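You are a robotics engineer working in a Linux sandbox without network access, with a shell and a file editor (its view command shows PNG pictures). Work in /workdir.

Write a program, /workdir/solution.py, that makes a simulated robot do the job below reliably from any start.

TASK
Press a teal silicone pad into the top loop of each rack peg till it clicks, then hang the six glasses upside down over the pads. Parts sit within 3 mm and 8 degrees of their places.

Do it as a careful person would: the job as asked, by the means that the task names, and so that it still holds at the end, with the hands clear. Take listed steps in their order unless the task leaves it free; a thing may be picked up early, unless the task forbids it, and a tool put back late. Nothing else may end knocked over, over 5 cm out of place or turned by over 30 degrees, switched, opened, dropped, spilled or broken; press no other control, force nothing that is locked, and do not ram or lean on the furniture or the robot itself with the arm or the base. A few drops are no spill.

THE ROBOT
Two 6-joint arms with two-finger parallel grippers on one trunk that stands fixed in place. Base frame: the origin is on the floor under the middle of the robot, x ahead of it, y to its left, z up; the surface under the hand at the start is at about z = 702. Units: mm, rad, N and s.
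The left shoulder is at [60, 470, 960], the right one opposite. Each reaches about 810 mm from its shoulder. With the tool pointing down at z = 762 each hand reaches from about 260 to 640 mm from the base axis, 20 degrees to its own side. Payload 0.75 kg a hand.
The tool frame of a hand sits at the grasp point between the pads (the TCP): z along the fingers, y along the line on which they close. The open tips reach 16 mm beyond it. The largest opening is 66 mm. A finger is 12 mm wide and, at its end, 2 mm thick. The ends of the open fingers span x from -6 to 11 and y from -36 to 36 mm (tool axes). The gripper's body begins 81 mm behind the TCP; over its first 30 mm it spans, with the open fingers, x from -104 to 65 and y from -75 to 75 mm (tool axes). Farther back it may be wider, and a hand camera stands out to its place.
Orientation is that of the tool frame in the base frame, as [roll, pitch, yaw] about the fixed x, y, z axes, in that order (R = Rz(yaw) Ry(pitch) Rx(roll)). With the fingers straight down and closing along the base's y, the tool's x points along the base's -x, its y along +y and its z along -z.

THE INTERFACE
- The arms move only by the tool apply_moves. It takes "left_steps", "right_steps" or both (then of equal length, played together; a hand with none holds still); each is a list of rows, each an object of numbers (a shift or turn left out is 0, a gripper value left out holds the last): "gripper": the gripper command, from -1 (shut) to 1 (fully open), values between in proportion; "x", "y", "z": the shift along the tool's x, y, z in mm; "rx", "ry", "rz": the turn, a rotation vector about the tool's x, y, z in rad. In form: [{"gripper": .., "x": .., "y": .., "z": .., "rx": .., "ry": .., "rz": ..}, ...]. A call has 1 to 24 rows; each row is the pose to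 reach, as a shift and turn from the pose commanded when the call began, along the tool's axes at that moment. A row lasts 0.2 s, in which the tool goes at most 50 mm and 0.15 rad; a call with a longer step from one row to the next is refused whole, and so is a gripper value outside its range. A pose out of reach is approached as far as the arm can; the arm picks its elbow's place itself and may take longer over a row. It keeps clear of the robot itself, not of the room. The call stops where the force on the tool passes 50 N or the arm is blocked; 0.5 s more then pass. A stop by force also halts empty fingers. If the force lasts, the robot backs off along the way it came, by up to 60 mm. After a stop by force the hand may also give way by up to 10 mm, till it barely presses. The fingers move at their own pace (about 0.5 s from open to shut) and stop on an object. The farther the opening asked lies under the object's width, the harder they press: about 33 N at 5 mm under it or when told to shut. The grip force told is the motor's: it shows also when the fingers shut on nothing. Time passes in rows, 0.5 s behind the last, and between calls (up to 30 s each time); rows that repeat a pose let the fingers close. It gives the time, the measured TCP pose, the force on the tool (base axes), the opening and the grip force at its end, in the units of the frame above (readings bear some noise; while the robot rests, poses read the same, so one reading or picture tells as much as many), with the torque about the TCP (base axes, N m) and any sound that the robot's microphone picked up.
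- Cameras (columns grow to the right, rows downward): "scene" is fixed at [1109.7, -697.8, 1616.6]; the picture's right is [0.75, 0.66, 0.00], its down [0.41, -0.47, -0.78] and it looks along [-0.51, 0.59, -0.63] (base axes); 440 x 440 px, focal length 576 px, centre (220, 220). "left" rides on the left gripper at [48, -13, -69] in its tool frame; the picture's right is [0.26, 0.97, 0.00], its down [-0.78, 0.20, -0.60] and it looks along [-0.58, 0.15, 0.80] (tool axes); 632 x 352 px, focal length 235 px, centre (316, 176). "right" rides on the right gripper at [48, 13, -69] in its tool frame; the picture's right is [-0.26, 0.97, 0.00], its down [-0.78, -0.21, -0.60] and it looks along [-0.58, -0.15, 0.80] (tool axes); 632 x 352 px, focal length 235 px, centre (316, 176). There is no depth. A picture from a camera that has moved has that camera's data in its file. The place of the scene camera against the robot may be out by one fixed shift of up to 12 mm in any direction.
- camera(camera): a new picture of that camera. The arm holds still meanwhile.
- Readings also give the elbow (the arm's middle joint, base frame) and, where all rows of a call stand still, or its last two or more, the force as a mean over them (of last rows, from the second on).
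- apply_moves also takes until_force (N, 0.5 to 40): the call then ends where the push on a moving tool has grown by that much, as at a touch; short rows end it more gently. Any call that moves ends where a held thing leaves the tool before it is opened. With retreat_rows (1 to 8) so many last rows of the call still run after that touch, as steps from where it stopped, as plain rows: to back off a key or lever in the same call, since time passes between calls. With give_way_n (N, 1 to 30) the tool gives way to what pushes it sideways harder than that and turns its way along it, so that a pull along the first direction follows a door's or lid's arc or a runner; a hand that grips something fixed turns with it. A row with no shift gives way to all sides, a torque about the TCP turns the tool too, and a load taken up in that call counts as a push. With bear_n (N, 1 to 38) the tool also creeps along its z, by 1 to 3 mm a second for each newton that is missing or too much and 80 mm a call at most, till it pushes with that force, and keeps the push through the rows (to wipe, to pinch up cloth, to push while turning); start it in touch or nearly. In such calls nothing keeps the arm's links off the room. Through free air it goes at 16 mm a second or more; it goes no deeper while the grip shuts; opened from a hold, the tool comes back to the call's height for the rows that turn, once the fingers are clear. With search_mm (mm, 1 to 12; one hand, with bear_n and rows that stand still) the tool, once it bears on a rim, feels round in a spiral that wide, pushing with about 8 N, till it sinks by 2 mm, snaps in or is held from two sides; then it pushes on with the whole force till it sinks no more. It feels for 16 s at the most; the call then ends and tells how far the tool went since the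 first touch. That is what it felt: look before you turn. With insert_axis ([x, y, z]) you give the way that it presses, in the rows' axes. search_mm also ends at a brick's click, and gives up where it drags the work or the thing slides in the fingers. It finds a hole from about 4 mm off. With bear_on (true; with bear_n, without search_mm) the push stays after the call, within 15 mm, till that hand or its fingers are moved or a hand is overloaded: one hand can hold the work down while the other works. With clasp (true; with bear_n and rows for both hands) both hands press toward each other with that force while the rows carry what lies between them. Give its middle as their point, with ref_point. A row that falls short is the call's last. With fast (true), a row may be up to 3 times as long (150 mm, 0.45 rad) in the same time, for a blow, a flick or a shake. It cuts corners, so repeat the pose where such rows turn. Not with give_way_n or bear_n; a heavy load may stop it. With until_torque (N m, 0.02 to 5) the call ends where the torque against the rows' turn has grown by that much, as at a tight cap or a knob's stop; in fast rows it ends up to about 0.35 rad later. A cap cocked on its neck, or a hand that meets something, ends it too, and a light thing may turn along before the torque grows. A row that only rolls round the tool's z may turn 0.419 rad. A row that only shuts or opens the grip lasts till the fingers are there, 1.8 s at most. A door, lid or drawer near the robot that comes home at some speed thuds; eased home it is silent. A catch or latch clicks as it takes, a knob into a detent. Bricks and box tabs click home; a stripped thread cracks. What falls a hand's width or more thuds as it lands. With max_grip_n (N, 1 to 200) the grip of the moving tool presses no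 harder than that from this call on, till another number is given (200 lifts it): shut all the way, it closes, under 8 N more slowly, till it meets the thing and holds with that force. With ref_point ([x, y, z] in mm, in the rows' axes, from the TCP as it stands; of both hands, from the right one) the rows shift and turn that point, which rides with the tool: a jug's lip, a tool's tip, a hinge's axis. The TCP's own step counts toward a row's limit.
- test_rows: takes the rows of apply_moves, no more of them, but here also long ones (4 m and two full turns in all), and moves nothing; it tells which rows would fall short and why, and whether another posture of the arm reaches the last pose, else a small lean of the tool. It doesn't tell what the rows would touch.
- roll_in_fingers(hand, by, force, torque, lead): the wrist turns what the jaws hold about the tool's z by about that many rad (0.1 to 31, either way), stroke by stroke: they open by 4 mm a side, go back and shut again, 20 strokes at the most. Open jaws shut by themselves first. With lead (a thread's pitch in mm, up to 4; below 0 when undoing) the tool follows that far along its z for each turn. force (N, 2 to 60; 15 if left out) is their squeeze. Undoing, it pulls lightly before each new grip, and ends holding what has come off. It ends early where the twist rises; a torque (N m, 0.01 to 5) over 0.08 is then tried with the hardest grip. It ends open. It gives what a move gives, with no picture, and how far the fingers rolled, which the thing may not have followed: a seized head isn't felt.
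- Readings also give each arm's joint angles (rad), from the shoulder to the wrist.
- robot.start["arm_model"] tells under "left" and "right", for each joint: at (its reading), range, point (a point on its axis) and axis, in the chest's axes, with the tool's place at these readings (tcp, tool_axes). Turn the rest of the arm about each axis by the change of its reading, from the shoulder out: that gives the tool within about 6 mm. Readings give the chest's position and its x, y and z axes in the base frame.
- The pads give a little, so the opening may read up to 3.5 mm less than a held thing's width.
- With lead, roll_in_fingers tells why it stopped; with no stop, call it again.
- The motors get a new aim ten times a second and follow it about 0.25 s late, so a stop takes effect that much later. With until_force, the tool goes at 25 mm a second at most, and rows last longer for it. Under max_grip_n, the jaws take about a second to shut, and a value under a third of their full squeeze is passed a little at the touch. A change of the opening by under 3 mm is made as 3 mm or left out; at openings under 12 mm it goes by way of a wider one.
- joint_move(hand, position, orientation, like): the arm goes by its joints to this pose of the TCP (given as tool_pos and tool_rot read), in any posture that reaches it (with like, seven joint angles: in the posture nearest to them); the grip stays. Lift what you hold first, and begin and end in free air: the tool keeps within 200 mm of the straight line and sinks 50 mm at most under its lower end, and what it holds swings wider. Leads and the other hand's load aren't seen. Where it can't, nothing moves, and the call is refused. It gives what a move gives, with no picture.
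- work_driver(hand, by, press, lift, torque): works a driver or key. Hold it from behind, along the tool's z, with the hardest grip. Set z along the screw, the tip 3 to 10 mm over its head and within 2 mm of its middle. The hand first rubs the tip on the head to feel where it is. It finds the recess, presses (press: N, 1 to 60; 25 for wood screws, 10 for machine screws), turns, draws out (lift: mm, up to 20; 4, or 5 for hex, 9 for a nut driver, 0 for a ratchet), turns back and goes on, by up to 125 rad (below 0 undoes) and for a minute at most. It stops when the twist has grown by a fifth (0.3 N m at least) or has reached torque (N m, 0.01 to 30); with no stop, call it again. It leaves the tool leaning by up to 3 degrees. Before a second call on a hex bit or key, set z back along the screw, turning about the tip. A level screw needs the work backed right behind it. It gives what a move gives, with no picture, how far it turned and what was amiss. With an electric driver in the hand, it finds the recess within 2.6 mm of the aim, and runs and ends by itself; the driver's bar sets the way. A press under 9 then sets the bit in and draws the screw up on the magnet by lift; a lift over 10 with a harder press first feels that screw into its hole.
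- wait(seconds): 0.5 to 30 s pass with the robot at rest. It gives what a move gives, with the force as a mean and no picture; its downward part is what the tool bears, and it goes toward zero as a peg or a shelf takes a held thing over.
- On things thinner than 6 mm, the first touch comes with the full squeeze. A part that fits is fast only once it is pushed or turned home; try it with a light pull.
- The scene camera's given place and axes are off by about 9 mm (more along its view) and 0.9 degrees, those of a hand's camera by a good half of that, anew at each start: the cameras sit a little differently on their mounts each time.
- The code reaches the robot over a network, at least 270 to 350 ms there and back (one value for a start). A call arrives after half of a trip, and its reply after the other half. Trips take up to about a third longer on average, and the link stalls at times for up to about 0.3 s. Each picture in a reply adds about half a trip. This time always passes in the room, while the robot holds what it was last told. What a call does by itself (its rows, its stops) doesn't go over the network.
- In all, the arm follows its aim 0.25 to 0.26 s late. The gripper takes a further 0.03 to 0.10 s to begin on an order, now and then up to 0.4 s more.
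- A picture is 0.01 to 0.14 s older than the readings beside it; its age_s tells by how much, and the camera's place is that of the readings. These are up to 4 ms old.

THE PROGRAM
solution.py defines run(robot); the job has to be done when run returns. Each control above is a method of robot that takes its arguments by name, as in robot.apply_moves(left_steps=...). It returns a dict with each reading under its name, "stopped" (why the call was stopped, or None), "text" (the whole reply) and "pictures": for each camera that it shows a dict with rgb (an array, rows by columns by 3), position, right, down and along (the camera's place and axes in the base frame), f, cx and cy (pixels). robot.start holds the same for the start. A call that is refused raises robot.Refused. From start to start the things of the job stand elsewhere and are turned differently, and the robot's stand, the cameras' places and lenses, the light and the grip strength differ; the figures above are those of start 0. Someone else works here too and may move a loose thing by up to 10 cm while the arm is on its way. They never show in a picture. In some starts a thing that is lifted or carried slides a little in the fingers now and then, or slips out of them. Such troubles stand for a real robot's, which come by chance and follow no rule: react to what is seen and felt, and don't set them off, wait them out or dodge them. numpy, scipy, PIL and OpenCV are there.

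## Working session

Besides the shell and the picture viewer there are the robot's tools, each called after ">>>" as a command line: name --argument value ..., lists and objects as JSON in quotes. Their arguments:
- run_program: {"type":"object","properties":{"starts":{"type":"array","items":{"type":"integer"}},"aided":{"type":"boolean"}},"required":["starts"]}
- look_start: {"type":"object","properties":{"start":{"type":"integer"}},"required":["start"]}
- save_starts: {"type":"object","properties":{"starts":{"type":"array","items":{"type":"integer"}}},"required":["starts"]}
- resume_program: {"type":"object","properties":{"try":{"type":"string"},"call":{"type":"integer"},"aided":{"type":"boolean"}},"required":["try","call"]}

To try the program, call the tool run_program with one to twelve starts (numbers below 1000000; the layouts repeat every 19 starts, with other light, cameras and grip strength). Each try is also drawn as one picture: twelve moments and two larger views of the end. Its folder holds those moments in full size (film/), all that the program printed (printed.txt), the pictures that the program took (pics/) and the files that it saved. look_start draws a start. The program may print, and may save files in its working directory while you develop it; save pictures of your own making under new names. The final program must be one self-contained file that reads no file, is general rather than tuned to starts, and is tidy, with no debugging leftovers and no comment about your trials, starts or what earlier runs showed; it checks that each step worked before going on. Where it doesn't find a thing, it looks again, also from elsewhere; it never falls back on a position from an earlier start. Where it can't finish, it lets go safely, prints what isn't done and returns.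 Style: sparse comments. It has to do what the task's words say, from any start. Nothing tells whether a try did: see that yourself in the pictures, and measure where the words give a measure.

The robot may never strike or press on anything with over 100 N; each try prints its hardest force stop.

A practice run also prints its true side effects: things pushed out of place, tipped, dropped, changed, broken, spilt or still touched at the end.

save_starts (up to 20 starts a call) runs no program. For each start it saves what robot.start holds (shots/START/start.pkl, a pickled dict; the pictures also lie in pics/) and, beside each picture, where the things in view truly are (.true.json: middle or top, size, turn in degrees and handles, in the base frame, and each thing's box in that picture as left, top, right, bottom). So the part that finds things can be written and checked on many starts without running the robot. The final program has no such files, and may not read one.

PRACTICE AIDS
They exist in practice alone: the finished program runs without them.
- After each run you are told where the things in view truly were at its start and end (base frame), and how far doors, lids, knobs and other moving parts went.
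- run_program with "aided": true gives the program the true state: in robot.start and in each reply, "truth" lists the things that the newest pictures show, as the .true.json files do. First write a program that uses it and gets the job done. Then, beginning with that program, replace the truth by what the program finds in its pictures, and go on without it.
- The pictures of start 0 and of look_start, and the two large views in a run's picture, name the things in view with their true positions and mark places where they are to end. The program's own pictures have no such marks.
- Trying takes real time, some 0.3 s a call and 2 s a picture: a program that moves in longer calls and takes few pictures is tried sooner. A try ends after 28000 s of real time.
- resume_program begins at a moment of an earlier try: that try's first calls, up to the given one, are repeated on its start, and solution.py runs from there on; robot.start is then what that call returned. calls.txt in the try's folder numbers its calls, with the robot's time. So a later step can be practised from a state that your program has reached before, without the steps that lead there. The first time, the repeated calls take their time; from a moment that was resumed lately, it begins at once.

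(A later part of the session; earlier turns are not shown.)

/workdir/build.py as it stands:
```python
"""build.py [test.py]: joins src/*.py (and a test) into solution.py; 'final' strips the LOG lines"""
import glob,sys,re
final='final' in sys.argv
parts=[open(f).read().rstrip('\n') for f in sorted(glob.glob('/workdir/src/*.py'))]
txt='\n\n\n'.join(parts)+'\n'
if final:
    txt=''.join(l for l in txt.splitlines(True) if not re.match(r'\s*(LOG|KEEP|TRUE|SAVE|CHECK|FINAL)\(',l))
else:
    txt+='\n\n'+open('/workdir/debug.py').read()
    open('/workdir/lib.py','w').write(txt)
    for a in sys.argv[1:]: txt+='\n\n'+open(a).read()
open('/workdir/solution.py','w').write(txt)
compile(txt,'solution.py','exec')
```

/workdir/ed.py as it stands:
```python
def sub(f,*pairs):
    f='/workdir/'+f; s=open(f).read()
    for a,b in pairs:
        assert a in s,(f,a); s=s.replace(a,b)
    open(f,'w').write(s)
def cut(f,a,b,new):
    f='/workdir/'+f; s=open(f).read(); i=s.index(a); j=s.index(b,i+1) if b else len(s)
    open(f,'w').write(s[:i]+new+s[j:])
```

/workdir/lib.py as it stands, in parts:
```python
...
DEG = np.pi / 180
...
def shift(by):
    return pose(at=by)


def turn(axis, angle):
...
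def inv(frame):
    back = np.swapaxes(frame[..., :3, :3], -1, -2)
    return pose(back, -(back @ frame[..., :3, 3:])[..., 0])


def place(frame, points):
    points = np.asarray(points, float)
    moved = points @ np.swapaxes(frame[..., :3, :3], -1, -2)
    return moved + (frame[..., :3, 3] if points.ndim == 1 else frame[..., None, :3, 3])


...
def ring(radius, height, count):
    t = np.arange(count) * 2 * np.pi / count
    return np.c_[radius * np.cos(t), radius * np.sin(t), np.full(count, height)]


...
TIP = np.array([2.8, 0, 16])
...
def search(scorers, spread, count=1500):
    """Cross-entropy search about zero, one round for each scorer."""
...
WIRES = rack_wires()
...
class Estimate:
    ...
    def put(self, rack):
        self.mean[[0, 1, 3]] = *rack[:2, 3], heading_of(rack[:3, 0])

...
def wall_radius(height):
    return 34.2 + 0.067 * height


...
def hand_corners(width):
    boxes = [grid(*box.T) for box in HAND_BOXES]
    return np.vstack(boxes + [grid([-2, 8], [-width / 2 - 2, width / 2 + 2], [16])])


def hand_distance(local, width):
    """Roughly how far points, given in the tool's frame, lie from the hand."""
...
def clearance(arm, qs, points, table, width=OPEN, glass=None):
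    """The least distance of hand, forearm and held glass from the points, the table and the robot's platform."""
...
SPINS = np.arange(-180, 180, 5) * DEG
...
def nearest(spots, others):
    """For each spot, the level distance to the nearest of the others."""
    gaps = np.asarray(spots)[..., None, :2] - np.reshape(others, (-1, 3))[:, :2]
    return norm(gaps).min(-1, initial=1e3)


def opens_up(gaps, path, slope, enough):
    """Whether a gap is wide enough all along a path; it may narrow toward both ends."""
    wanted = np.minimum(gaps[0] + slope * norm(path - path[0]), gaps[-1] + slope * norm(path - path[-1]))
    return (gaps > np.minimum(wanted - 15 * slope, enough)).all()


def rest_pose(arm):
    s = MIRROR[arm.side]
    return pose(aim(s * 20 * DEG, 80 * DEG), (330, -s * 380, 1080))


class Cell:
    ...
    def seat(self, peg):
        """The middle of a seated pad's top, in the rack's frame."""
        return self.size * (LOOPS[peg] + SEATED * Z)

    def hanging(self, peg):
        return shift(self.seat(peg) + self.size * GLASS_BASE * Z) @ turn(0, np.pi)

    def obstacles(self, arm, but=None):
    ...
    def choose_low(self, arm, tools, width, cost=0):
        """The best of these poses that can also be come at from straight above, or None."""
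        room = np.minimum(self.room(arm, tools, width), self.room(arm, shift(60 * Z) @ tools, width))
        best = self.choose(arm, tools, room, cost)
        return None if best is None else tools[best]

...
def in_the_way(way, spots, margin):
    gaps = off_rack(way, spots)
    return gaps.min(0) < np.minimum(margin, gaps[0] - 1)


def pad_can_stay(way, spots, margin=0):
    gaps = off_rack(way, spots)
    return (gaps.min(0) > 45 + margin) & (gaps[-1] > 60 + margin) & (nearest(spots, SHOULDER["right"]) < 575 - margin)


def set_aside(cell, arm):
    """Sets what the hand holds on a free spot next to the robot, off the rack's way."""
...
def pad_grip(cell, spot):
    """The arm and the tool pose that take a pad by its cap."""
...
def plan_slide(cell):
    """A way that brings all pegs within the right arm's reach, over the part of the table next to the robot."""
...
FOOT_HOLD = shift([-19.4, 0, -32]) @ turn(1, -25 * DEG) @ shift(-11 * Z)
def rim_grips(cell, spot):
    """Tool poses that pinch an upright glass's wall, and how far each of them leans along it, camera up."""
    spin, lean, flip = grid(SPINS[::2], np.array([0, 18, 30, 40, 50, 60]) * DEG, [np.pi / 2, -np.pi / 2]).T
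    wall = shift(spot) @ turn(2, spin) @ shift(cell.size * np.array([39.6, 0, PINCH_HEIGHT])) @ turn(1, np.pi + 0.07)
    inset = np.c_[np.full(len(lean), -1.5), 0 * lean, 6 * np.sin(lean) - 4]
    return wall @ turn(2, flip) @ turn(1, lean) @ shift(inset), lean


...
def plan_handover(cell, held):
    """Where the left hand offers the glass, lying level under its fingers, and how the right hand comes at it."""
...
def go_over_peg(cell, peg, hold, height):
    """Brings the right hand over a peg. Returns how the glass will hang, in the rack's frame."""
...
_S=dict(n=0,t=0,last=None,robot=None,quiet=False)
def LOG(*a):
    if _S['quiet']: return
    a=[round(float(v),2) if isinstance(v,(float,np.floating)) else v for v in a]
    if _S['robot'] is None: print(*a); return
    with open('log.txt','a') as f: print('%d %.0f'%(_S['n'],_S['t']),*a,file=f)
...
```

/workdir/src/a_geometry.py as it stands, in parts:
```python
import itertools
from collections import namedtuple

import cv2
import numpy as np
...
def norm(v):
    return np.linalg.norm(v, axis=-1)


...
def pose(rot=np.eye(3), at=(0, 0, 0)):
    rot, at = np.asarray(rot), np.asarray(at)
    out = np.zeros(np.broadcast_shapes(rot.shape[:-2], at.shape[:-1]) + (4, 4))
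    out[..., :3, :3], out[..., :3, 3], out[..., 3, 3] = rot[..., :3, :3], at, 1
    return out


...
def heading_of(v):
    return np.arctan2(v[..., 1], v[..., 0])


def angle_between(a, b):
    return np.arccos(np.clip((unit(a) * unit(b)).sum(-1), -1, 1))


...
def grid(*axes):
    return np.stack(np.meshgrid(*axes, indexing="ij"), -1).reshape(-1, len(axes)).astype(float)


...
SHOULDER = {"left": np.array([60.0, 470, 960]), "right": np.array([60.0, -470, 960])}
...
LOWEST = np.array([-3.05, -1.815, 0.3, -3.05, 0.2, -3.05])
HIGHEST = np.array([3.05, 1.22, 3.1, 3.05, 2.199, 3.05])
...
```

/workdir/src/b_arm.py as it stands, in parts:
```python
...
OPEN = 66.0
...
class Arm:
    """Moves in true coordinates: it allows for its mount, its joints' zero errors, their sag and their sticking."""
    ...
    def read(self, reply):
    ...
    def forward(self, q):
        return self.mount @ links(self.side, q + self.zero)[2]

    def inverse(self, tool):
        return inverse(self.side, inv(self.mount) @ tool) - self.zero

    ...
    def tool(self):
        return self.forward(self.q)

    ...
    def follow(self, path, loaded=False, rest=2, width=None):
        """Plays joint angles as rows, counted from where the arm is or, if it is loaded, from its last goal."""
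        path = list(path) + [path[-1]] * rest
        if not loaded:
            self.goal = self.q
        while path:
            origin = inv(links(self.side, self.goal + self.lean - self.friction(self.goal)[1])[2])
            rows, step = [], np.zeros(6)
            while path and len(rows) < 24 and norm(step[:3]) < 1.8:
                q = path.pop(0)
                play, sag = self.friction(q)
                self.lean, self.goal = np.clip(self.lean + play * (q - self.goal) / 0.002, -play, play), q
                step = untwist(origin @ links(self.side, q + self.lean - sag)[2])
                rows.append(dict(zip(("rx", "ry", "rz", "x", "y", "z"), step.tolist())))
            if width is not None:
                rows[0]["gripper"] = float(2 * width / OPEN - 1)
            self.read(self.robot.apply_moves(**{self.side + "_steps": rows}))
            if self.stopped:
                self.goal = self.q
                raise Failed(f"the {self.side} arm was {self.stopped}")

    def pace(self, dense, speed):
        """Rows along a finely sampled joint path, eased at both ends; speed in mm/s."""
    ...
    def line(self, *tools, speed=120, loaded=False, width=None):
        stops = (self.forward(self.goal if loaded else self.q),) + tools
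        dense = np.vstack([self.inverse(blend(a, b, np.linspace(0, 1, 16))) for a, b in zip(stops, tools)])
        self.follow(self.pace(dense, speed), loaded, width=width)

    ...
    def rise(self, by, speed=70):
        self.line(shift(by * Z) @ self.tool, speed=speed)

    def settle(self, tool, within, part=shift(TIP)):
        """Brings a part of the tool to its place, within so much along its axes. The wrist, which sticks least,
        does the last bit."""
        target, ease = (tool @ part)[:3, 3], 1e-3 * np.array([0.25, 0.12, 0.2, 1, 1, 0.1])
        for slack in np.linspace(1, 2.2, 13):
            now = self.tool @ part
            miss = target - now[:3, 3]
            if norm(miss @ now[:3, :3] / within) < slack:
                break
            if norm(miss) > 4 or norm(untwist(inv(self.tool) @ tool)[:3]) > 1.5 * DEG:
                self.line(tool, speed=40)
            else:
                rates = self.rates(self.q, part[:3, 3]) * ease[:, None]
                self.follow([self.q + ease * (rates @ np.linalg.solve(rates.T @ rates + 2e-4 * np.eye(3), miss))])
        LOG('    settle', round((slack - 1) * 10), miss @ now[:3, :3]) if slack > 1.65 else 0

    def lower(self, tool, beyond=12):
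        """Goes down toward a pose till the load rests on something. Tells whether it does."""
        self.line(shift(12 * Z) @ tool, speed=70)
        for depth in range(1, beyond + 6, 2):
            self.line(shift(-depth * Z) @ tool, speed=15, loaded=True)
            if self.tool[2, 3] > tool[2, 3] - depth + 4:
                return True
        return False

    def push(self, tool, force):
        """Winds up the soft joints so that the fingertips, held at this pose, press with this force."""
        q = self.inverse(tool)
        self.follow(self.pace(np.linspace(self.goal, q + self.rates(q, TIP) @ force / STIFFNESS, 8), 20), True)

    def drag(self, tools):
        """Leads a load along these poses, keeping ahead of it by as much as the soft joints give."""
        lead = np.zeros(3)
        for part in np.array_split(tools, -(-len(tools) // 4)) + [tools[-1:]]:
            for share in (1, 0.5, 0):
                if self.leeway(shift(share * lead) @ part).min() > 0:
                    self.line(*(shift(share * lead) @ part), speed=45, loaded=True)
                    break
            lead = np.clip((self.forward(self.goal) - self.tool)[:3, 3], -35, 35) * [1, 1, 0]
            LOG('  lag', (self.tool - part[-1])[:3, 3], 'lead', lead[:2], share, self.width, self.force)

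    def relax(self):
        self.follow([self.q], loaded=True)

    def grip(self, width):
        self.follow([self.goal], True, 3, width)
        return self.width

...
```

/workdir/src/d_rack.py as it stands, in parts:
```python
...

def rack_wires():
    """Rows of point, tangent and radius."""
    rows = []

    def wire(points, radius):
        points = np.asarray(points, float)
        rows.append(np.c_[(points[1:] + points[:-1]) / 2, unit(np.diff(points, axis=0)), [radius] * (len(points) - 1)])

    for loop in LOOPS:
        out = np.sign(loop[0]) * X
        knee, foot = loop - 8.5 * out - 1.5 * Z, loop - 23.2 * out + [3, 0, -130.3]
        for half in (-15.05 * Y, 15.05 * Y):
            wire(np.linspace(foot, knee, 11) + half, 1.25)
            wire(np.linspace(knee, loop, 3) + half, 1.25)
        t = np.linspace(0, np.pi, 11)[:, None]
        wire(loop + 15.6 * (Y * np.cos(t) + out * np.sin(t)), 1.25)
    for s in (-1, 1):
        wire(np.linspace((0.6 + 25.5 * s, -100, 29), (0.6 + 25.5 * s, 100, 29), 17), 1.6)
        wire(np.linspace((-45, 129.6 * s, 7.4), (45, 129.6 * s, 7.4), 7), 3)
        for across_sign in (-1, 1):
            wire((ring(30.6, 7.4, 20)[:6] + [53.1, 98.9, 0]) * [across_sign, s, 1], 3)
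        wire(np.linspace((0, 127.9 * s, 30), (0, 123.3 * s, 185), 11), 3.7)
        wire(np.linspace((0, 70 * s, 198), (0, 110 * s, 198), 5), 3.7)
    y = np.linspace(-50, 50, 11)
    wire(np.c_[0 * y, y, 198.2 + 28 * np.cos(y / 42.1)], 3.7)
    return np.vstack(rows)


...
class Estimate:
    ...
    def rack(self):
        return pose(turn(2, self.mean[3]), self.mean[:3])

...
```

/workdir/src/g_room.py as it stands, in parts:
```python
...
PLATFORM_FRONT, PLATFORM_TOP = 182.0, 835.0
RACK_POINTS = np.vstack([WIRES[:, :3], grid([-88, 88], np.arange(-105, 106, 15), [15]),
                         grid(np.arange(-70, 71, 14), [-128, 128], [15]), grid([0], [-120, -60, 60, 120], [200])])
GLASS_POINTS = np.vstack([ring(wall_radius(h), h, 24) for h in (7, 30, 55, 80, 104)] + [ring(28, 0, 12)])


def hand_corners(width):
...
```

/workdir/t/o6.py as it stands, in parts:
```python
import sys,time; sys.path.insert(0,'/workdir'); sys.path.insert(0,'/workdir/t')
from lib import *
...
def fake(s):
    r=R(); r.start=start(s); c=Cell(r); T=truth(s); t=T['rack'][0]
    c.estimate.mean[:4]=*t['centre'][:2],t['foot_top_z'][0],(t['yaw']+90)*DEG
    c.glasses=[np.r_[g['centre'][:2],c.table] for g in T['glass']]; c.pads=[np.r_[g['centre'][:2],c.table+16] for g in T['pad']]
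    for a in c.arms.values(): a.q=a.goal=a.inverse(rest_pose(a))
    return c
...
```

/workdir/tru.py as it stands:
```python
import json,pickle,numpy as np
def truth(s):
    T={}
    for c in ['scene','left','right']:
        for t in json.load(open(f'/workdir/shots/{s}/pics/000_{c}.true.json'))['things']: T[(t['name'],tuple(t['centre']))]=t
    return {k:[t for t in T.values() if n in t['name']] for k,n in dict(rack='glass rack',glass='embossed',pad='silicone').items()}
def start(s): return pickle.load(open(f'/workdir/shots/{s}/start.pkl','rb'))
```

View /workdir/runs/053_start13/film.png

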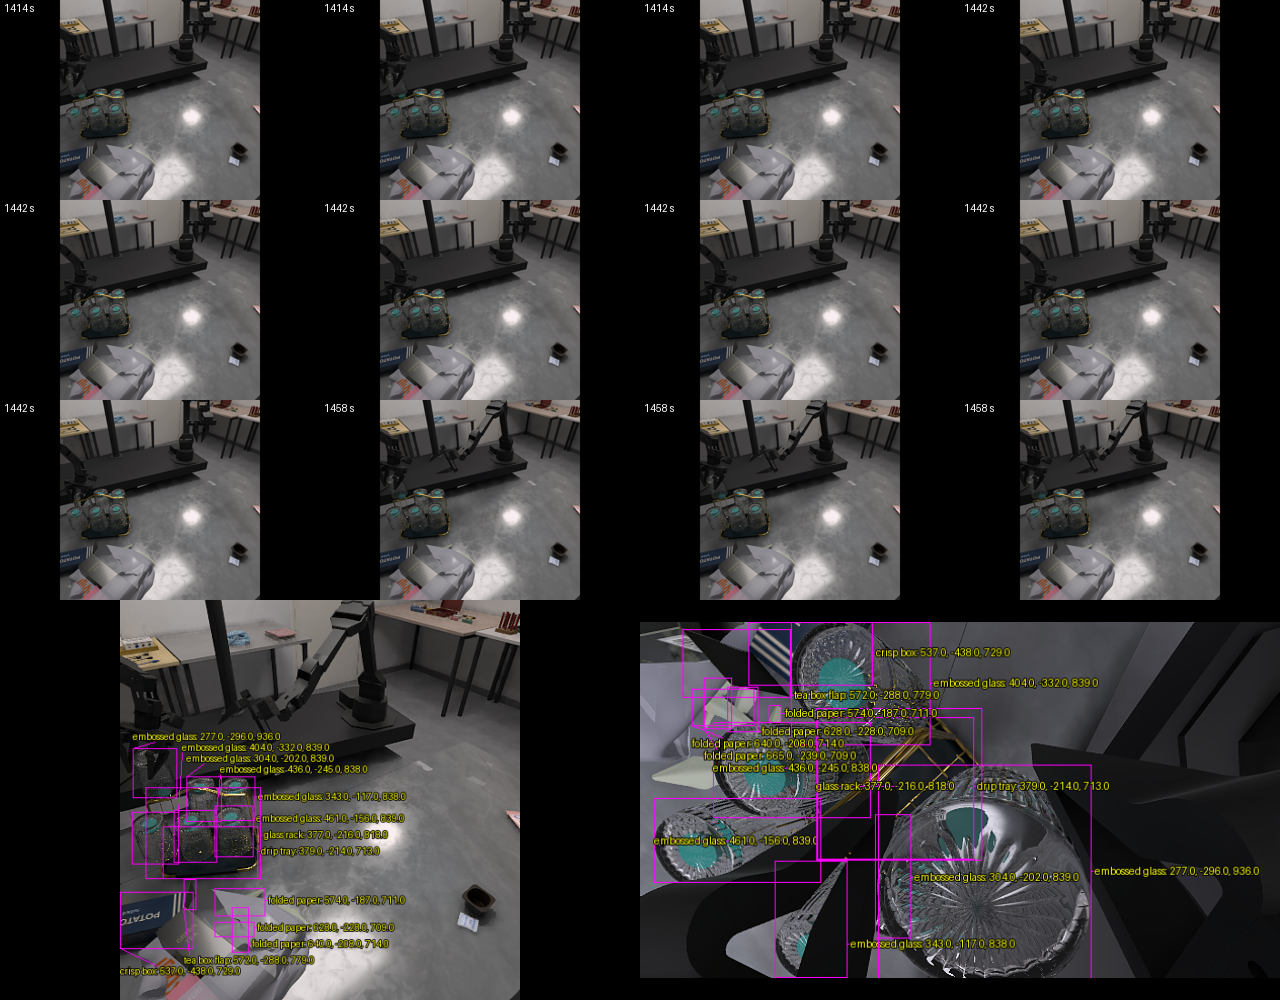

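```bash
cd /workdir && cat t/o6.py | head -24; cat > t/o13.py <<'E'
import sys,time; sys.path.insert(0,'/workdir'); sys.path.insert(0,'/workdir/t')
from o6 import *
lib._S['quiet']=True
c=fake(13); c.way=plan_slide(c); c.estimate.put(c.way[-1]); c.padded=set(range(6)); c.hung={p:0 for p in range(6)}; c.pads=[];c.glasses=[]
print(c.size)
H=WIRES[WIRES[:,6]>3.5,:3]
y=np.arange(-120,121,4.); H=np.c_[0*y,y,np.where(abs(y)<66,198.2+28*np.cos(y/42.1),198)]
handle=np.vstack([H+d for d in ((3.7,0,0),(-3.7,0,0),(0,0,3.7),(2.6,0,2.6),(-2.6,0,2.6))])*c.size
G=np.vstack([ring(wall_radius(h),h,72) for h in np.arange(5,104,6)]+[ring(30,0,48)])*c.size
for w in (61.5,66):
  for peg in range(6):
    spins=(np.arange(-40,41,5)+(180 if peg<3 else 0))*DEG
    tools=c.hanging(peg)@turn(2,spins)@inv(FOOT_HOLD)
    g=np.vstack([place(c.hanging(p),G) for p in range(6) if p!=peg])
    f=lambda P,up: hand_distance(place(inv(shift(up*Z)@tools),P),w).min(1)
    print(w,peg,'handle',f(handle,0).round().astype(int),'pass',np.min([f(handle,u) for u in range(0,70,5)],0).round().astype(int),'glass',f(g,0).round().astype(int))
E
python t/o13.py
```

```text
import sys,time; sys.path.insert(0,'/workdir'); sys.path.insert(0,'/workdir/t')
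from lib import *
import lib
from tru import truth,start
from lay import base,P
class R: pass
def fake(s):
    r=R(); r.start=start(s); c=Cell(r); T=truth(s); t=T['rack'][0]
    c.estimate.mean[:4]=*t['centre'][:2],t['foot_top_z'][0],(t['yaw']+90)*DEG
    c.glasses=[np.r_[g['centre'][:2],c.table] for g in T['glass']]; c.pads=[np.r_[g['centre'][:2],c.table+16] for g in T['pad']]
    for a in c.arms.values(): a.q=a.goal=a.inverse(rest_pose(a))
    return c
if __name__=='__main__':
  ims=[]; lib._S['quiet']=True
  for s in range(19):
    c=fake(s); way=plan_slide(c); im=base(s); out=np.vstack([ring(32,0,16)[i*4:i*4+5]+np.multiply(q,(55,100,0)) for i,q in enumerate(((1,1,0),(-1,1,0),(-1,-1,0),(1,-1,0)))])
    L=[]
    for p in list(c.pads):
        keep=c.pads; c.pads=[q for q in keep if q is not p]; T,lean=pad_grips(c,p); g=choose_low(c,c.right,T,52,50*lean); c.pads=keep; L.append(None if g is None else round(angle_between(g[:3,2],-Z)/DEG))
    for w in way[[7,9,11,13,15]]: cv2.polylines(im,[np.array([P(b) for b in place(w,out)])],True,(200,150,0))
    c.pads=[]; H=[]; like=None
    for i,w in enumerate(way[[0,7,9,11,13,15]]):
        c.right.width=30 if i==0 else 4
        try: like=post_grip(c,w,POST_IN_TOOL,like); H.append('%.0f/%.2f'%(heading_of(like[:3,2])/DEG,c.right.leeway(like)))
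1.0
61.5 0 handle [ 0  2  4  9 13 17 21 25 26 26 21 16 11  7  4  1  0] pass [ 0  2  4  5  6  7  9 12 14 11  9  7  6  5  4  1  0] glass [ 1  0  0  2  4  5  5  5  3  2  2  3  4  5  8 11 16]
61.5 1 handle [ 2  4  5  8 10 13 14 15 15 15 15 14 10  7  4  3  1] pass [ 0  1  3  5  7  9 11 14 15 13 10  8  7  5  4  1 -1] glass [-1 -2 -1  0  2  3  2  2  1  1  1  2  3  2  0  0  1]
61.5 2 handle [ 0  2  3  6 10 15 20 25 28 26 24 21 18 15 11  7  3] pass [ 0  2  3  5  6  7 10 12 14 12 11  8  6  5  4  2  1] glass [15 10  7  5  3  2  1  1  1  3  3  3  2  0 -1 -2 -1]
61.5 3 handle [-1  1  3  7 11 15 20 25 25 24 21 17 12  8  3  1  0] pass [-1  1  3  4  5  7  8 10 13 11  9  7  6  4  3  1  0] glass [16 11  8  5  4  3  2  2  3  5  5  5  4  2  0  0  1]
61.5 4 handle [ 0  2  3  6  9 13 15 15 15 14 14 12  9  7  4  3  1] pass [-1  0  3  5  6  8  9 12 14 13 11  8  6  5  3  0 -1] glass [ 1  0  0  2  3  2  1  1  1  2  2  3  2  0 -1 -2 -1]
61.5 5 handle [ 2  6 10 14 17 21 23 25 27 24 19 14  9  5  3  2 -1] pass [ 0  2  3  4  6  7 10 12 13 11  9  6  6  4  3  1 -1] glass [-1 -2 -1  0  2  3  3  3  1  1  1  2  3  5  7 10 15]
66 0 handle [-1  1  4  9 13 17 21 25 26 26 21 16 11  7  4  0 -2] pass [-1  1  3  4  5  7  9 12 14 11  9  7  5  4  2  0 -2] glass [-1 -1 -2  0  2  3  3  2  1  0  1  2  3  5  8 11 16]
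66 1 handle [ 1  2  5  7 10 13 14 15 15 15 15 12 10  7  3  1  0] pass [-2  1  2  5  6  8 11 14 15 12 10  8  6  4  3  1 -1] glass [-2 -3 -3 -2  0  1  1  0 -1 -1  0  1  2  0 -2 -1 -1]
66 2 handle [-1  0  3  6  9 14 20 25 28 26 24 21 18 15 11  7  3] pass [-1  0  3  4  5  7  9 12 14 12 11  8  5  4  3  2  0] glass [15 10  6  4  3  1  0 -1 -1  0  1  1  0 -2 -3 -3 -2]
66 3 handle [-3  0  3  6 10 15 20 25 25 24 21 17 12  8  3  0 -2] pass [-3 -1  2  4  5  6  8 10 13 11  8  7  5  4  2  0 -2] glass [16 11  8  5  3  2  1  0  1  2  3  3  2  0 -2 -1 -1]
66 4 handle [-1  0  3  6  9 11 15 15 15 14 14 12  9  6  4  1  0] pass [-2  0  2  4  5  7  9 12 14 13 10  8  6  4  2  0 -2] glass [-1 -1 -2  0  2  1  0 -1 -1  0  1  1  0 -2 -3 -3 -2]
66 5 handle [ 2  6 10 14 17 21 23 25 27 24 19 13  8  5  2  0 -2] pass [-1  1  3  4  4  7 10 12 13 11  8  6  4  3  2  0 -2] glass [-2 -3 -3 -2  0  1  1  0 -1 -1  0  1  3  4  6 10 15]
```

```bash
cd /workdir && cp -r src src_050 && cat > /tmp/p.py <<'E'
import sys; sys.path.insert(0,'/workdir')
from ed import *
sub('src/a_geometry.py',("from collections import namedtuple\n","from collections import namedtuple\nfrom contextlib import contextmanager\n"))
sub('src/b_arm.py',
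("""            self.read(self.robot.apply_moves(**{self.side + "_steps": rows}))
""","""            try:
                self.read(self.robot.apply_moves(**{self.side + "_steps": rows}))
            except self.robot.Refused as reason:
                self.stopped = f"refused: {reason}"
"""),
("""    def settle(self, tool""",'''    @contextmanager
    def dip(self, way_out=Z):
        """Whatever happens meanwhile, the hand afterwards comes straight out again as far as it went in."""
        entry = self.tool
        try:
            yield
        finally:
            self.line(shift(max((entry - self.tool)[:3, 3] @ way_out, 0) * way_out) @ self.tool, speed=70)

    def settle(self, tool'''))
cut('src/b_arm.py',"    def lower(self","    def push(self",'''    def lower(self, tool, beyond=16):
        """Goes down to a pose, and on till the load rests on something."""
        for depth in range(1, beyond, 2):
            self.line(shift(-depth * Z) @ tool, speed=15, loaded=True)
            if self.tool[2, 3] > tool[2, 3] - depth + 4:
                break

''')
cut('src/b_arm.py',"    def drag(self","    def grip(self",'''    def drag(self, tools):
        """Leads a load along these poses, keeping ahead of it by as much as the soft joints give."""
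        lead = 0
        for part in np.array_split(self.inverse(tools), -(-len(tools) // 3)):
            self.follow(self.pace(np.vstack([self.goal, np.clip(part + lead, LOWEST, HIGHEST)]), 45), True)
            lead = np.clip(self.goal - self.q, -0.08, 0.08)
            LOG('  lag', (self.tool - self.forward(part[-1]))[:3, 3], 'lead', lead / DEG, self.width, self.force)

    def relax(self):
        self.follow(self.pace(np.array([self.goal, self.q]), 100), True)

''')
sub('src/g_room.py',("""RACK_POINTS = np.vstack([WIRES[:, :3], grid([-88, 88], np.arange(-105, 106, 15), [15]),
                         grid(np.arange(-70, 71, 14), [-128, 128], [15]), grid([0], [-120, -60, 60, 120], [200])])
GLASS_POINTS = np.vstack([ring(wall_radius(h), h, 24) for h in (7, 30, 55, 80, 104)] + [ring(28, 0, 12)])
""","""RACK_POINTS = np.vstack([WIRES[:, :3], grid([-88, 88], np.arange(-105, 106, 15), [15]),
                         grid(np.arange(-70, 71, 14), [-128, 128], [15])]
                        + [handle(np.arange(-120, 121, 6)) + (x, 0, 1.5) for x in (-3.4, 3.4)])
GLASS_POINTS = np.vstack([ring(wall_radius(h), h, 24) for h in (30, 55, 80, 104)] + [ring(28, 0, 12), ring(34.7, 5, 60)])
"""))
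sub('src/d_rack.py',("def rack_wires():",'''def handle(y):
    return np.c_[0 * y, y, 198.2 + 28 * np.cos(np.minimum(np.abs(y) / 42.1, np.pi / 2))]


def rack_wires():'''),
("""    y = np.linspace(-50, 50, 11)
    wire(np.c_[0 * y, y, 198.2 + 28 * np.cos(y / 42.1)], 3.7)
""","""    wire(handle(np.linspace(-50, 50, 11)), 3.7)
"""),("wire(np.linspace((0, 70 * s, 198), (0, 110 * s, 198), 5), 3.7)","wire(handle(s * np.linspace(70, 110, 5)), 3.7)"))
E
python /tmp/p.py && python build.py && cat > t/o14.py <<'E'
"""kinematic dry run of the whole job; collects travel problems"""
import sys,time,pickle,copy; sys.path.insert(0,'/workdir'); sys.path.insert(0,'/workdir/t')
from o6 import *
lib._S['quiet']=True
def follow(self,path,loaded=False,rest=2,width=None):
    self.q=self.goal=path[-1]
    if width is not None: self.width=width
Arm.follow=follow
probs=[]
def travel(self,arm,tool,width=None):
    if self.at_work not in (arm.side,None):
        idle,self.at_work=self.arms[self.at_work],None; self.travel(idle,rest_pose(idle))
    self.at_work=arm.side
    for a in self.arms.values(): a.robot=None
    probs.append((copy.deepcopy(self),arm.side,tool,width)); arm.follow([arm.inverse(tool)],width=width)
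def pick(c,i):
    spot=c.pads.pop(i); arm,grip=pad_grip(c,spot); c.travel(arm,shift(60*Z)@grip,52); arm.line(grip)
    arm.pad=inv(arm.tool)@pose(turn(2,heading_of(arm.tool[:3,1])-np.pi/2),spot); arm.width=31; arm.rise(60); return arm
def pickg(c,i):
    arm,spot=c.left,c.glasses.pop(i); tools,lean=rim_grips(c,spot); grip=c.choose_low(arm,tools,30,50*lean)
    c.travel(arm,shift(60*Z)@grip,OPEN); arm.glass=inv(grip)@shift(spot); arm.width=4; return arm
if __name__=='__main__':
  Cell.travel=travel
  for s in range(19):
    c=fake(s); out=[]
    try:
      while True:
        c.way=plan_slide(c)
        pads=[i for i,p in enumerate(c.pads) if not pad_can_stay(c.way,p)]; pads.sort(key=lambda i: norm(c.pads[i]-SHOULDER['right']))
        gl=[i for i,p in enumerate(c.glasses) if in_the_way(c.way,p,60)]
        if gl: set_aside(c,pickg(c,gl[0])); out.append('G')
        elif pads: set_aside(c,pick(c,pads[0])); out.append('p')
        else: break
      c.estimate.put(c.way[-1]); c.right.q=c.right.inverse(rest_pose(c.right))
      while c.pads:
        arm=pick(c,0); out.append('%d'%(angle_between(arm.tool[:3,2],-Z)/DEG+.5))
        if arm is c.left or angle_between(arm.tool[:3,2],-Z)>20*DEG: set_aside(c,arm); continue
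        peg=len(c.padded); tool=c.choose_low(arm,c.rack@shift(c.seat(peg))@turn(2,SPINS)@inv(arm.pad),46); c.travel(arm,shift(60*Z)@tool); arm.pad=None; arm.width=46; c.padded.add(peg)
      while c.glasses:
        arm=pickg(c,np.argmin(nearest(c.glasses,SHOULDER['left'])))
        if angle_between(arm.tool[:3,2],-Z)>24*DEG: set_aside(c,arm); out.append('G'); continue
        offer,spin=plan_handover(c,arm.glass); c.travel(arm,offer@inv(arm.glass)); glass=offer@turn(2,spin); c.at_work=None
        c.travel(c.right,glass@shift(-100*Z)@inv(FOOT_HOLD),OPEN); c.right.glass=FOOT_HOLD; arm.glass=None; arm.width=24; arm.line(shift(60*glass[:3,2])@arm.tool); c.at_work='left'
        peg=(1,4,0,2,3,5)[len(c.hung)]; go_over_peg(c,peg,FOOT_HOLD,120); c.right.glass=None; c.hung[peg]=0
    except Failed as e: out.append(str(e))
    print(s,*out,len(probs))
  pickle.dump(probs,open('/workdir/tmp/probs.pkl','wb'))
E
time python t/o14.py
```

```text
0 p p p p 0 0 0 0 0 30 0 G 60
1 p p p p p 0 15 0 0 0 15 G 120
2 G p p p p p 0 0 0 15 15 15 181
3 p p p p 15 0 0 0 15 15 237
4 p p p p 0 0 15 0 0 15 293
5 p p p p p p 0 0 15 0 0 15 353
6 p p p p p p 0 0 0 15 15 0 G 415
7 p p p p 0 0 15 0 0 15 471
8 p p p p 0 0 15 0 0 15 G 529
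9 p p p p 30 0 0 0 0 0 15 G G 591
10 p p p p p p 0 0 0 15 15 0 651
11 p p p p p p 0 0 0 15 0 15 G 713
12 p p p p p 0 0 0 0 0 30 0 G 775
13 p p p p p p 0 0 15 15 15 15 835
14 p p p p p p 0 0 0 15 15 0 G 899
15 p p p p p p 0 0 0 0 30 15 0 961
16 p p p p p p 0 0 0 0 0 15 G 1023
17 G p p p p p 0 0 15 15 15 15 G 1086
18 G p p p p p p 0 0 0 15 15 15 1149
real	0m17.576s
user	0m17.372s
sys	0m0.396s
```

```bash
cd /workdir && cat > t/o15.py <<'E'
import sys,time,pickle,copy; sys.path.insert(0,'/workdir'); sys.path.insert(0,'/workdir/t')
from lib import *
probs=pickle.load(open('/workdir/tmp/probs.pkl','rb'))
def old(c,arm,tool,goal,random):
    for stray in np.linspace(0, 0.9, 300) ** 1.3:
        vias = arm.q + np.outer(np.sort(random.beta(0.4, 0.4, 2)), goal - arm.q)
        vias += stray * random.normal([0, -1, 0, 0, 0.3, 0], [0.4, 0.5, 0.5, 0.4, 0.5, 0.4], (2, 6))
        yield vias
def new(c,arm,tool,goal,random):
    ends=np.array([arm.tool,tool])
    for stray in np.linspace(0, 1, 300):
        level=ends[:,2,3].min()+random.uniform(0,400*stray**.2)
        lifted=arm.inverse(shift(np.outer(np.maximum(level-ends[:,2,3],0),Z))@ends)
        vias=np.where(np.isnan(lifted),[arm.q,goal],lifted)
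        vias += stray * random.normal([0, -0.6, 0, 0, 0, 0], 0.4, (2, 6))
        yield vias
def solve(c,side,tool,width,gen):
    arm=c.arms[side]; goal, points, random = arm.inverse(tool), c.obstacles(arm), np.random.default_rng(1)
    load = [] if arm.glass is None else [place(arm.glass, GLASS_POINTS)]
    for n,vias in enumerate(gen(c,arm,tool,goal,random)):
        stops = [arm.q, *np.clip(vias, LOWEST, HIGHEST), goal]
        path = np.vstack([np.linspace(a, b, 16) for a, b in zip(stops, stops[1:])])
        tools = arm.forward(path); tips = place(tools, TIP)
        height = place(tools, np.vstack([hand_corners(OPEN)] + load))[..., 2].min(1) - c.table
        if not opens_up(height, tips[:, :2], 0.5, 130): continue
        room = clearance(arm, path, points, c.table, max(arm.width, width or 0), arm.glass)
        if opens_up(room, tips, 0.2, 30): return n,norm(np.diff(tips,axis=0)).sum(),room[[0,-1]].min()
    return 999,0,room[[0,-1]].min() if 'room' in dir() else 0
for g in sys.argv[1:]:
    t0=time.time(); R=np.array([solve(*p,globals()[g]) for p in probs])
    print(g,np.percentile(R[:,0],[50,90,97,99,100]),(R[:,0]>150).sum(),(R[:,0]==999).sum(),R[:,1].mean(),time.time()-t0)
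    for i in np.nonzero(R[:,0]>100)[0][:8]:
        c,side,tool,w=probs[i]; a=c.arms[side]; print('  ',i,R[i],side,a.tool[:3,3].round(),tool[:3,3].round(),a.q,a.inverse(tool),a.glass is not None)
E
(python t/o15.py old > tmp/o.txt &) ; python t/o15.py new; sleep 100; cat tmp/o.txt
```

```text
new [  1.  19.  51. 165. 999.] 15 9 423.2837581122969 32.4857816696167
   72 [167.   728.77  25.68] right [ 500. -136.  956.] [ 262. -331.  794.] [ 0.65  0.78  0.71 -0.    1.65  0.08] [0.4  0.16 2.46 0.43 0.64 0.92] False
   183 [115.   976.63  17.5 ] right [261. -73. 784.] [ 403. -116.  786.] [ 1.1   0.58  1.69 -0.    0.87  1.1 ] [ 0.8   0.71  1.43  0.    1.   -1.64] False
   249 [999.     0.    22.86] right [ 436. -213.  942.] [ 262. -331.  780.] [ 0.6   0.38  1.45  0.    1.32 -0.18] [0.4  0.21 2.47 0.46 0.59 0.87] False
   309 [999.     0.    13.15] right [ 440. -270.  952.] [ 264. -403.  790.] [ 0.49  0.28  1.56 -0.    1.3   1.  ] [0.26 0.19 2.43 0.09 0.78 0.18] False
   310 [160.   401.2   13.15] right [ 264. -403.  790.] [ 397. -348.  951.] [0.26 0.19 2.43 0.09 0.78 0.18] [0.34 0.23 1.67 0.02 1.51 0.06] False
   371 [999.    0.   12.4] right [ 393. -352.  952.] [ 264. -403.  790.] [ 0.34  0.04  1.89 -0.    1.21  0.88] [0.26 0.19 2.43 0.09 0.78 0.18] False
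   372 [999.    0.   12.4] right [ 264. -403.  790.] [ 383. -120.  951.] [0.26 0.19 2.43 0.09 0.78 0.18] [0.81 0.65 0.99 0.03 1.76 0.13] False
   427 [108.   639.3   20.98] right [ 435. -215.  939.] [ 262. -331.  777.] [ 0.6   0.37  1.47  0.    1.3  -0.93] [0.4  0.22 2.47 0.47 0.58 0.87] False
old [ 11.    90.   149.   206.12 999.  ] 34 9 408.3964009121655 95.6082534790039
   18 [176.   506.64  28.82] right [ 330. -207.  945.] [ 264. -410.  781.] [ 0.77  0.12  1.81 -0.    1.21  1.3 ] [-0.06  0.31  2.42  0.5   0.86  0.4 ] False
   19 [999.     0.    17.58] right [ 264. -410.  781.] [ 262. -109.  781.] [-0.06  0.31  2.42  0.5   0.86  0.4 ] [ 1.08  0.83  1.32 -0.03  1.52 -0.05] False
   66 [123.   618.07  15.07] right [261.   4. 794.] [ 455. -248.  795.] [ 1.17  0.76  1.3  -0.    1.08  1.17] [ 0.51  0.58  1.64 -0.    0.92  1.56] False
   69 [106.   480.24  28.9 ] right [368. -74. 795.] [ 282. -460.  795.] [0.91 0.72 1.38 0.   1.04 0.21] [ 0.05  0.05  2.58 -0.    0.51  0.74] False
   72 [ 266.   1016.93   25.68] right [ 500. -136.  956.] [ 262. -331.  794.] [ 0.65  0.78  0.71 -0.    1.65  0.08] [0.4  0.16 2.46 0.43 0.64 0.92] False
   73 [ 203.   1046.24   25.68] right [ 262. -331.  794.] [ 438. -213.  955.] [0.4  0.16 2.46 0.43 0.64 0.92] [0.49 0.43 1.35 0.25 1.46 1.19] False
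   79 [106.   382.89  28.  ] right [ 271. -394.  795.] [ 342. -123.  956.] [ 0.35  0.06  2.57 -0.    0.51  1.04] [ 0.89  0.33  1.47 -0.    1.34  0.93] False
   140 [149.   744.39  24.51] right [ 284. -419.  791.] [ 341. -122.  952.] [0.05 0.17 2.46 0.33 0.7  0.65] [0.79 0.42 1.37 0.23 1.47 1.06] False
```

```bash
cd /workdir && python - <<'E'
from ed import *
sub('t/o15.py',("vias += stray * random.normal([0, -0.6, 0, 0, 0, 0], 0.4, (2, 6))","vias += stray * random.random() * random.normal([0, -0.4, 0, 0, 0, 0], 0.5, (2, 6))"),("opens_up(room, tips, 0.2, 30)","opens_up(room, tips, 0.2, max(30-n/7,9))"))
E
python t/o15.py new
```

```text
new [  1.    20.2   44.68  70.68 164.  ] 3 0 422.20243375038376 25.87011742591858
   309 [130.   530.74  13.15] right [ 440. -270.  952.] [ 264. -403.  790.] [ 0.49  0.28  1.56 -0.    1.3   1.  ] [0.26 0.19 2.43 0.09 0.78 0.18] False
   310 [118.   498.87  13.15] right [ 264. -403.  790.] [ 397. -348.  951.] [0.26 0.19 2.43 0.09 0.78 0.18] [0.34 0.23 1.67 0.02 1.51 0.06] False
   371 [132.   573.37  12.4 ] right [ 393. -352.  952.] [ 264. -403.  790.] [ 0.34  0.04  1.89 -0.    1.21  0.88] [0.26 0.19 2.43 0.09 0.78 0.18] False
   372 [164.   721.21  12.4 ] right [ 264. -403.  790.] [ 383. -120.  951.] [0.26 0.19 2.43 0.09 0.78 0.18] [0.81 0.65 0.99 0.03 1.76 0.13] False
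   427 [111.   418.51  20.98] right [ 435. -215.  939.] [ 262. -331.  777.] [ 0.6   0.37  1.47  0.    1.3  -0.93] [0.4  0.22 2.47 0.47 0.58 0.87] False
   483 [114.   604.75  14.3 ] right [ 438. -222.  952.] [ 264. -328.  790.] [ 0.58  0.35  1.45 -0.    1.34  0.66] [0.46 0.23 2.37 0.28 0.75 0.58] False
   609 [130.   442.58  14.35] right [ 396. -348.  943.] [ 264. -403.  781.] [ 0.35  0.07  1.89 -0.    1.19  0.8 ] [0.26 0.22 2.43 0.1  0.74 0.18] False
   610 [163.   568.68  14.79] right [ 264. -403.  781.] [ 368. -118.  942.] [0.26 0.22 2.43 0.1  0.74 0.18] [0.82 0.6  1.1  0.08 1.69 0.31] False
```

```bash
cd /workdir && cat > t/offs.py <<'E'
import sys,re,glob,numpy as np
A=[]
for pre in sys.argv[1:]:
  for d in sorted(glob.glob('/workdir/runs/%s*'%pre)):
    out='';drop=False
    for l in open(d+'/log.txt'):
        if ' hang ' in l: out+=' | %s:'%l.split()[3]; drop=False
        if ' drop ' in l: drop=True
        m=re.search(r' hung .* off \[(.*)\]',l)
        if m:
            v=[float(x) for x in m.group(1).split()]; out+=' (%.1f,%.1f)'%tuple(v)
            if drop: A.append(v)
        elif ' hung ' in l: out+=' None'
    print(d.split('/')[-1],out)
A=np.array(A); print(len(A),A.mean(0),np.median(A,0),A.std(0))
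E
python t/offs.py 048 050
```

```text
048_start1  | 1: (1.8,0.9) (0.3,0.0) | 4: (0.6,-0.7) | 0: (2.0,0.2) (1.4,0.5) | 2: (1.6,0.5) (1.4,0.1) | 3: (0.6,-0.3) | 5: (0.2,-0.2) | 0: (0.7,0.2) | 1: (0.7,-0.3) | 2: (1.5,0.2) | 3: (0.6,-0.3) | 4: (2.1,0.2) (2.8,0.6) (2.5,0.1) (2.9,0.5) (1.8,0.5) | 5: (0.2,-0.1)
048_start2  | 1: (-0.6,-1.5) (-0.5,-0.4) | 4: (2.6,1.7) (1.9,-0.2) (1.2,0.7) | 0: (0.9,0.1) | 2: (0.7,0.9) | 3: (1.9,0.7) (0.8,0.7) | 5: (0.4,-0.0) | 0: (1.1,1.1) | 1: (0.1,0.3) | 2: (0.2,0.3) | 3: (1.0,0.5) | 4: (0.9,0.2) | 5: (1.1,-0.2)
048_start3  | 1: (0.1,0.4) | 4: (0.4,0.3) | 0: (1.1,-0.5) | 2: (2.5,0.8) (2.9,0.1) (2.5,0.4) (2.5,1.3) (3.4,0.8) (2.9,0.6) | 3: (1.7,1.3) (2.3,0.6) (1.3,0.6) | 5: (0.2,0.9) | 0: (1.4,-0.1) | 1: (0.8,-0.1) | 2: (1.9,0.3) | 3: (1.4,0.7) | 4: (0.9,0.5) | 5: (-0.0,0.7)
050_start13  | 1: (-0.1,-0.2) | 4: (1.5,0.2) (0.5,0.9) | 0: (-0.1,0.5) | 2: (-0.2,0.2) | 3: (1.8,0.3) (0.6,-0.0) | 5: | 5: | 5: | 5: | 5: | 5: | 5:
050_start4  | 1: (1.9,-0.2) (0.8,-0.1) | 4: (0.4,0.3) | 0: (1.9,1.0) (1.6,0.3) (1.5,0.6) | 2: (2.3,-0.0) (1.3,-0.4) | 3: (1.3,-0.7) (1.9,0.8) (0.3,0.2) | 5: (1.4,0.1) (1.0,-0.1) | 0: (0.9,0.2) | 1: (0.9,-0.1) | 2: (1.5,-0.1) | 3: (0.3,0.1) | 4: (0.4,0.1) | 5: (1.0,-0.3)
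050_start9  | 1: (1.2,0.3) | 4: (-0.6,-0.9) | 0: (-0.2,-0.1) | 2: (-0.2,0.3) | 3: (-0.5,0.2) | 5: (0.9,-0.5) | 0: (-0.6,-0.1) | 1: (1.4,-0.1) | 2: (-0.3,0.3) | 3: (-0.5,-0.0) | 4: (-0.0,-0.8) | 5: (0.9,-0.6)
62 [1.21725806 0.26129032] [1.28 0.3 ] [1.00279636 0.55856811]
```

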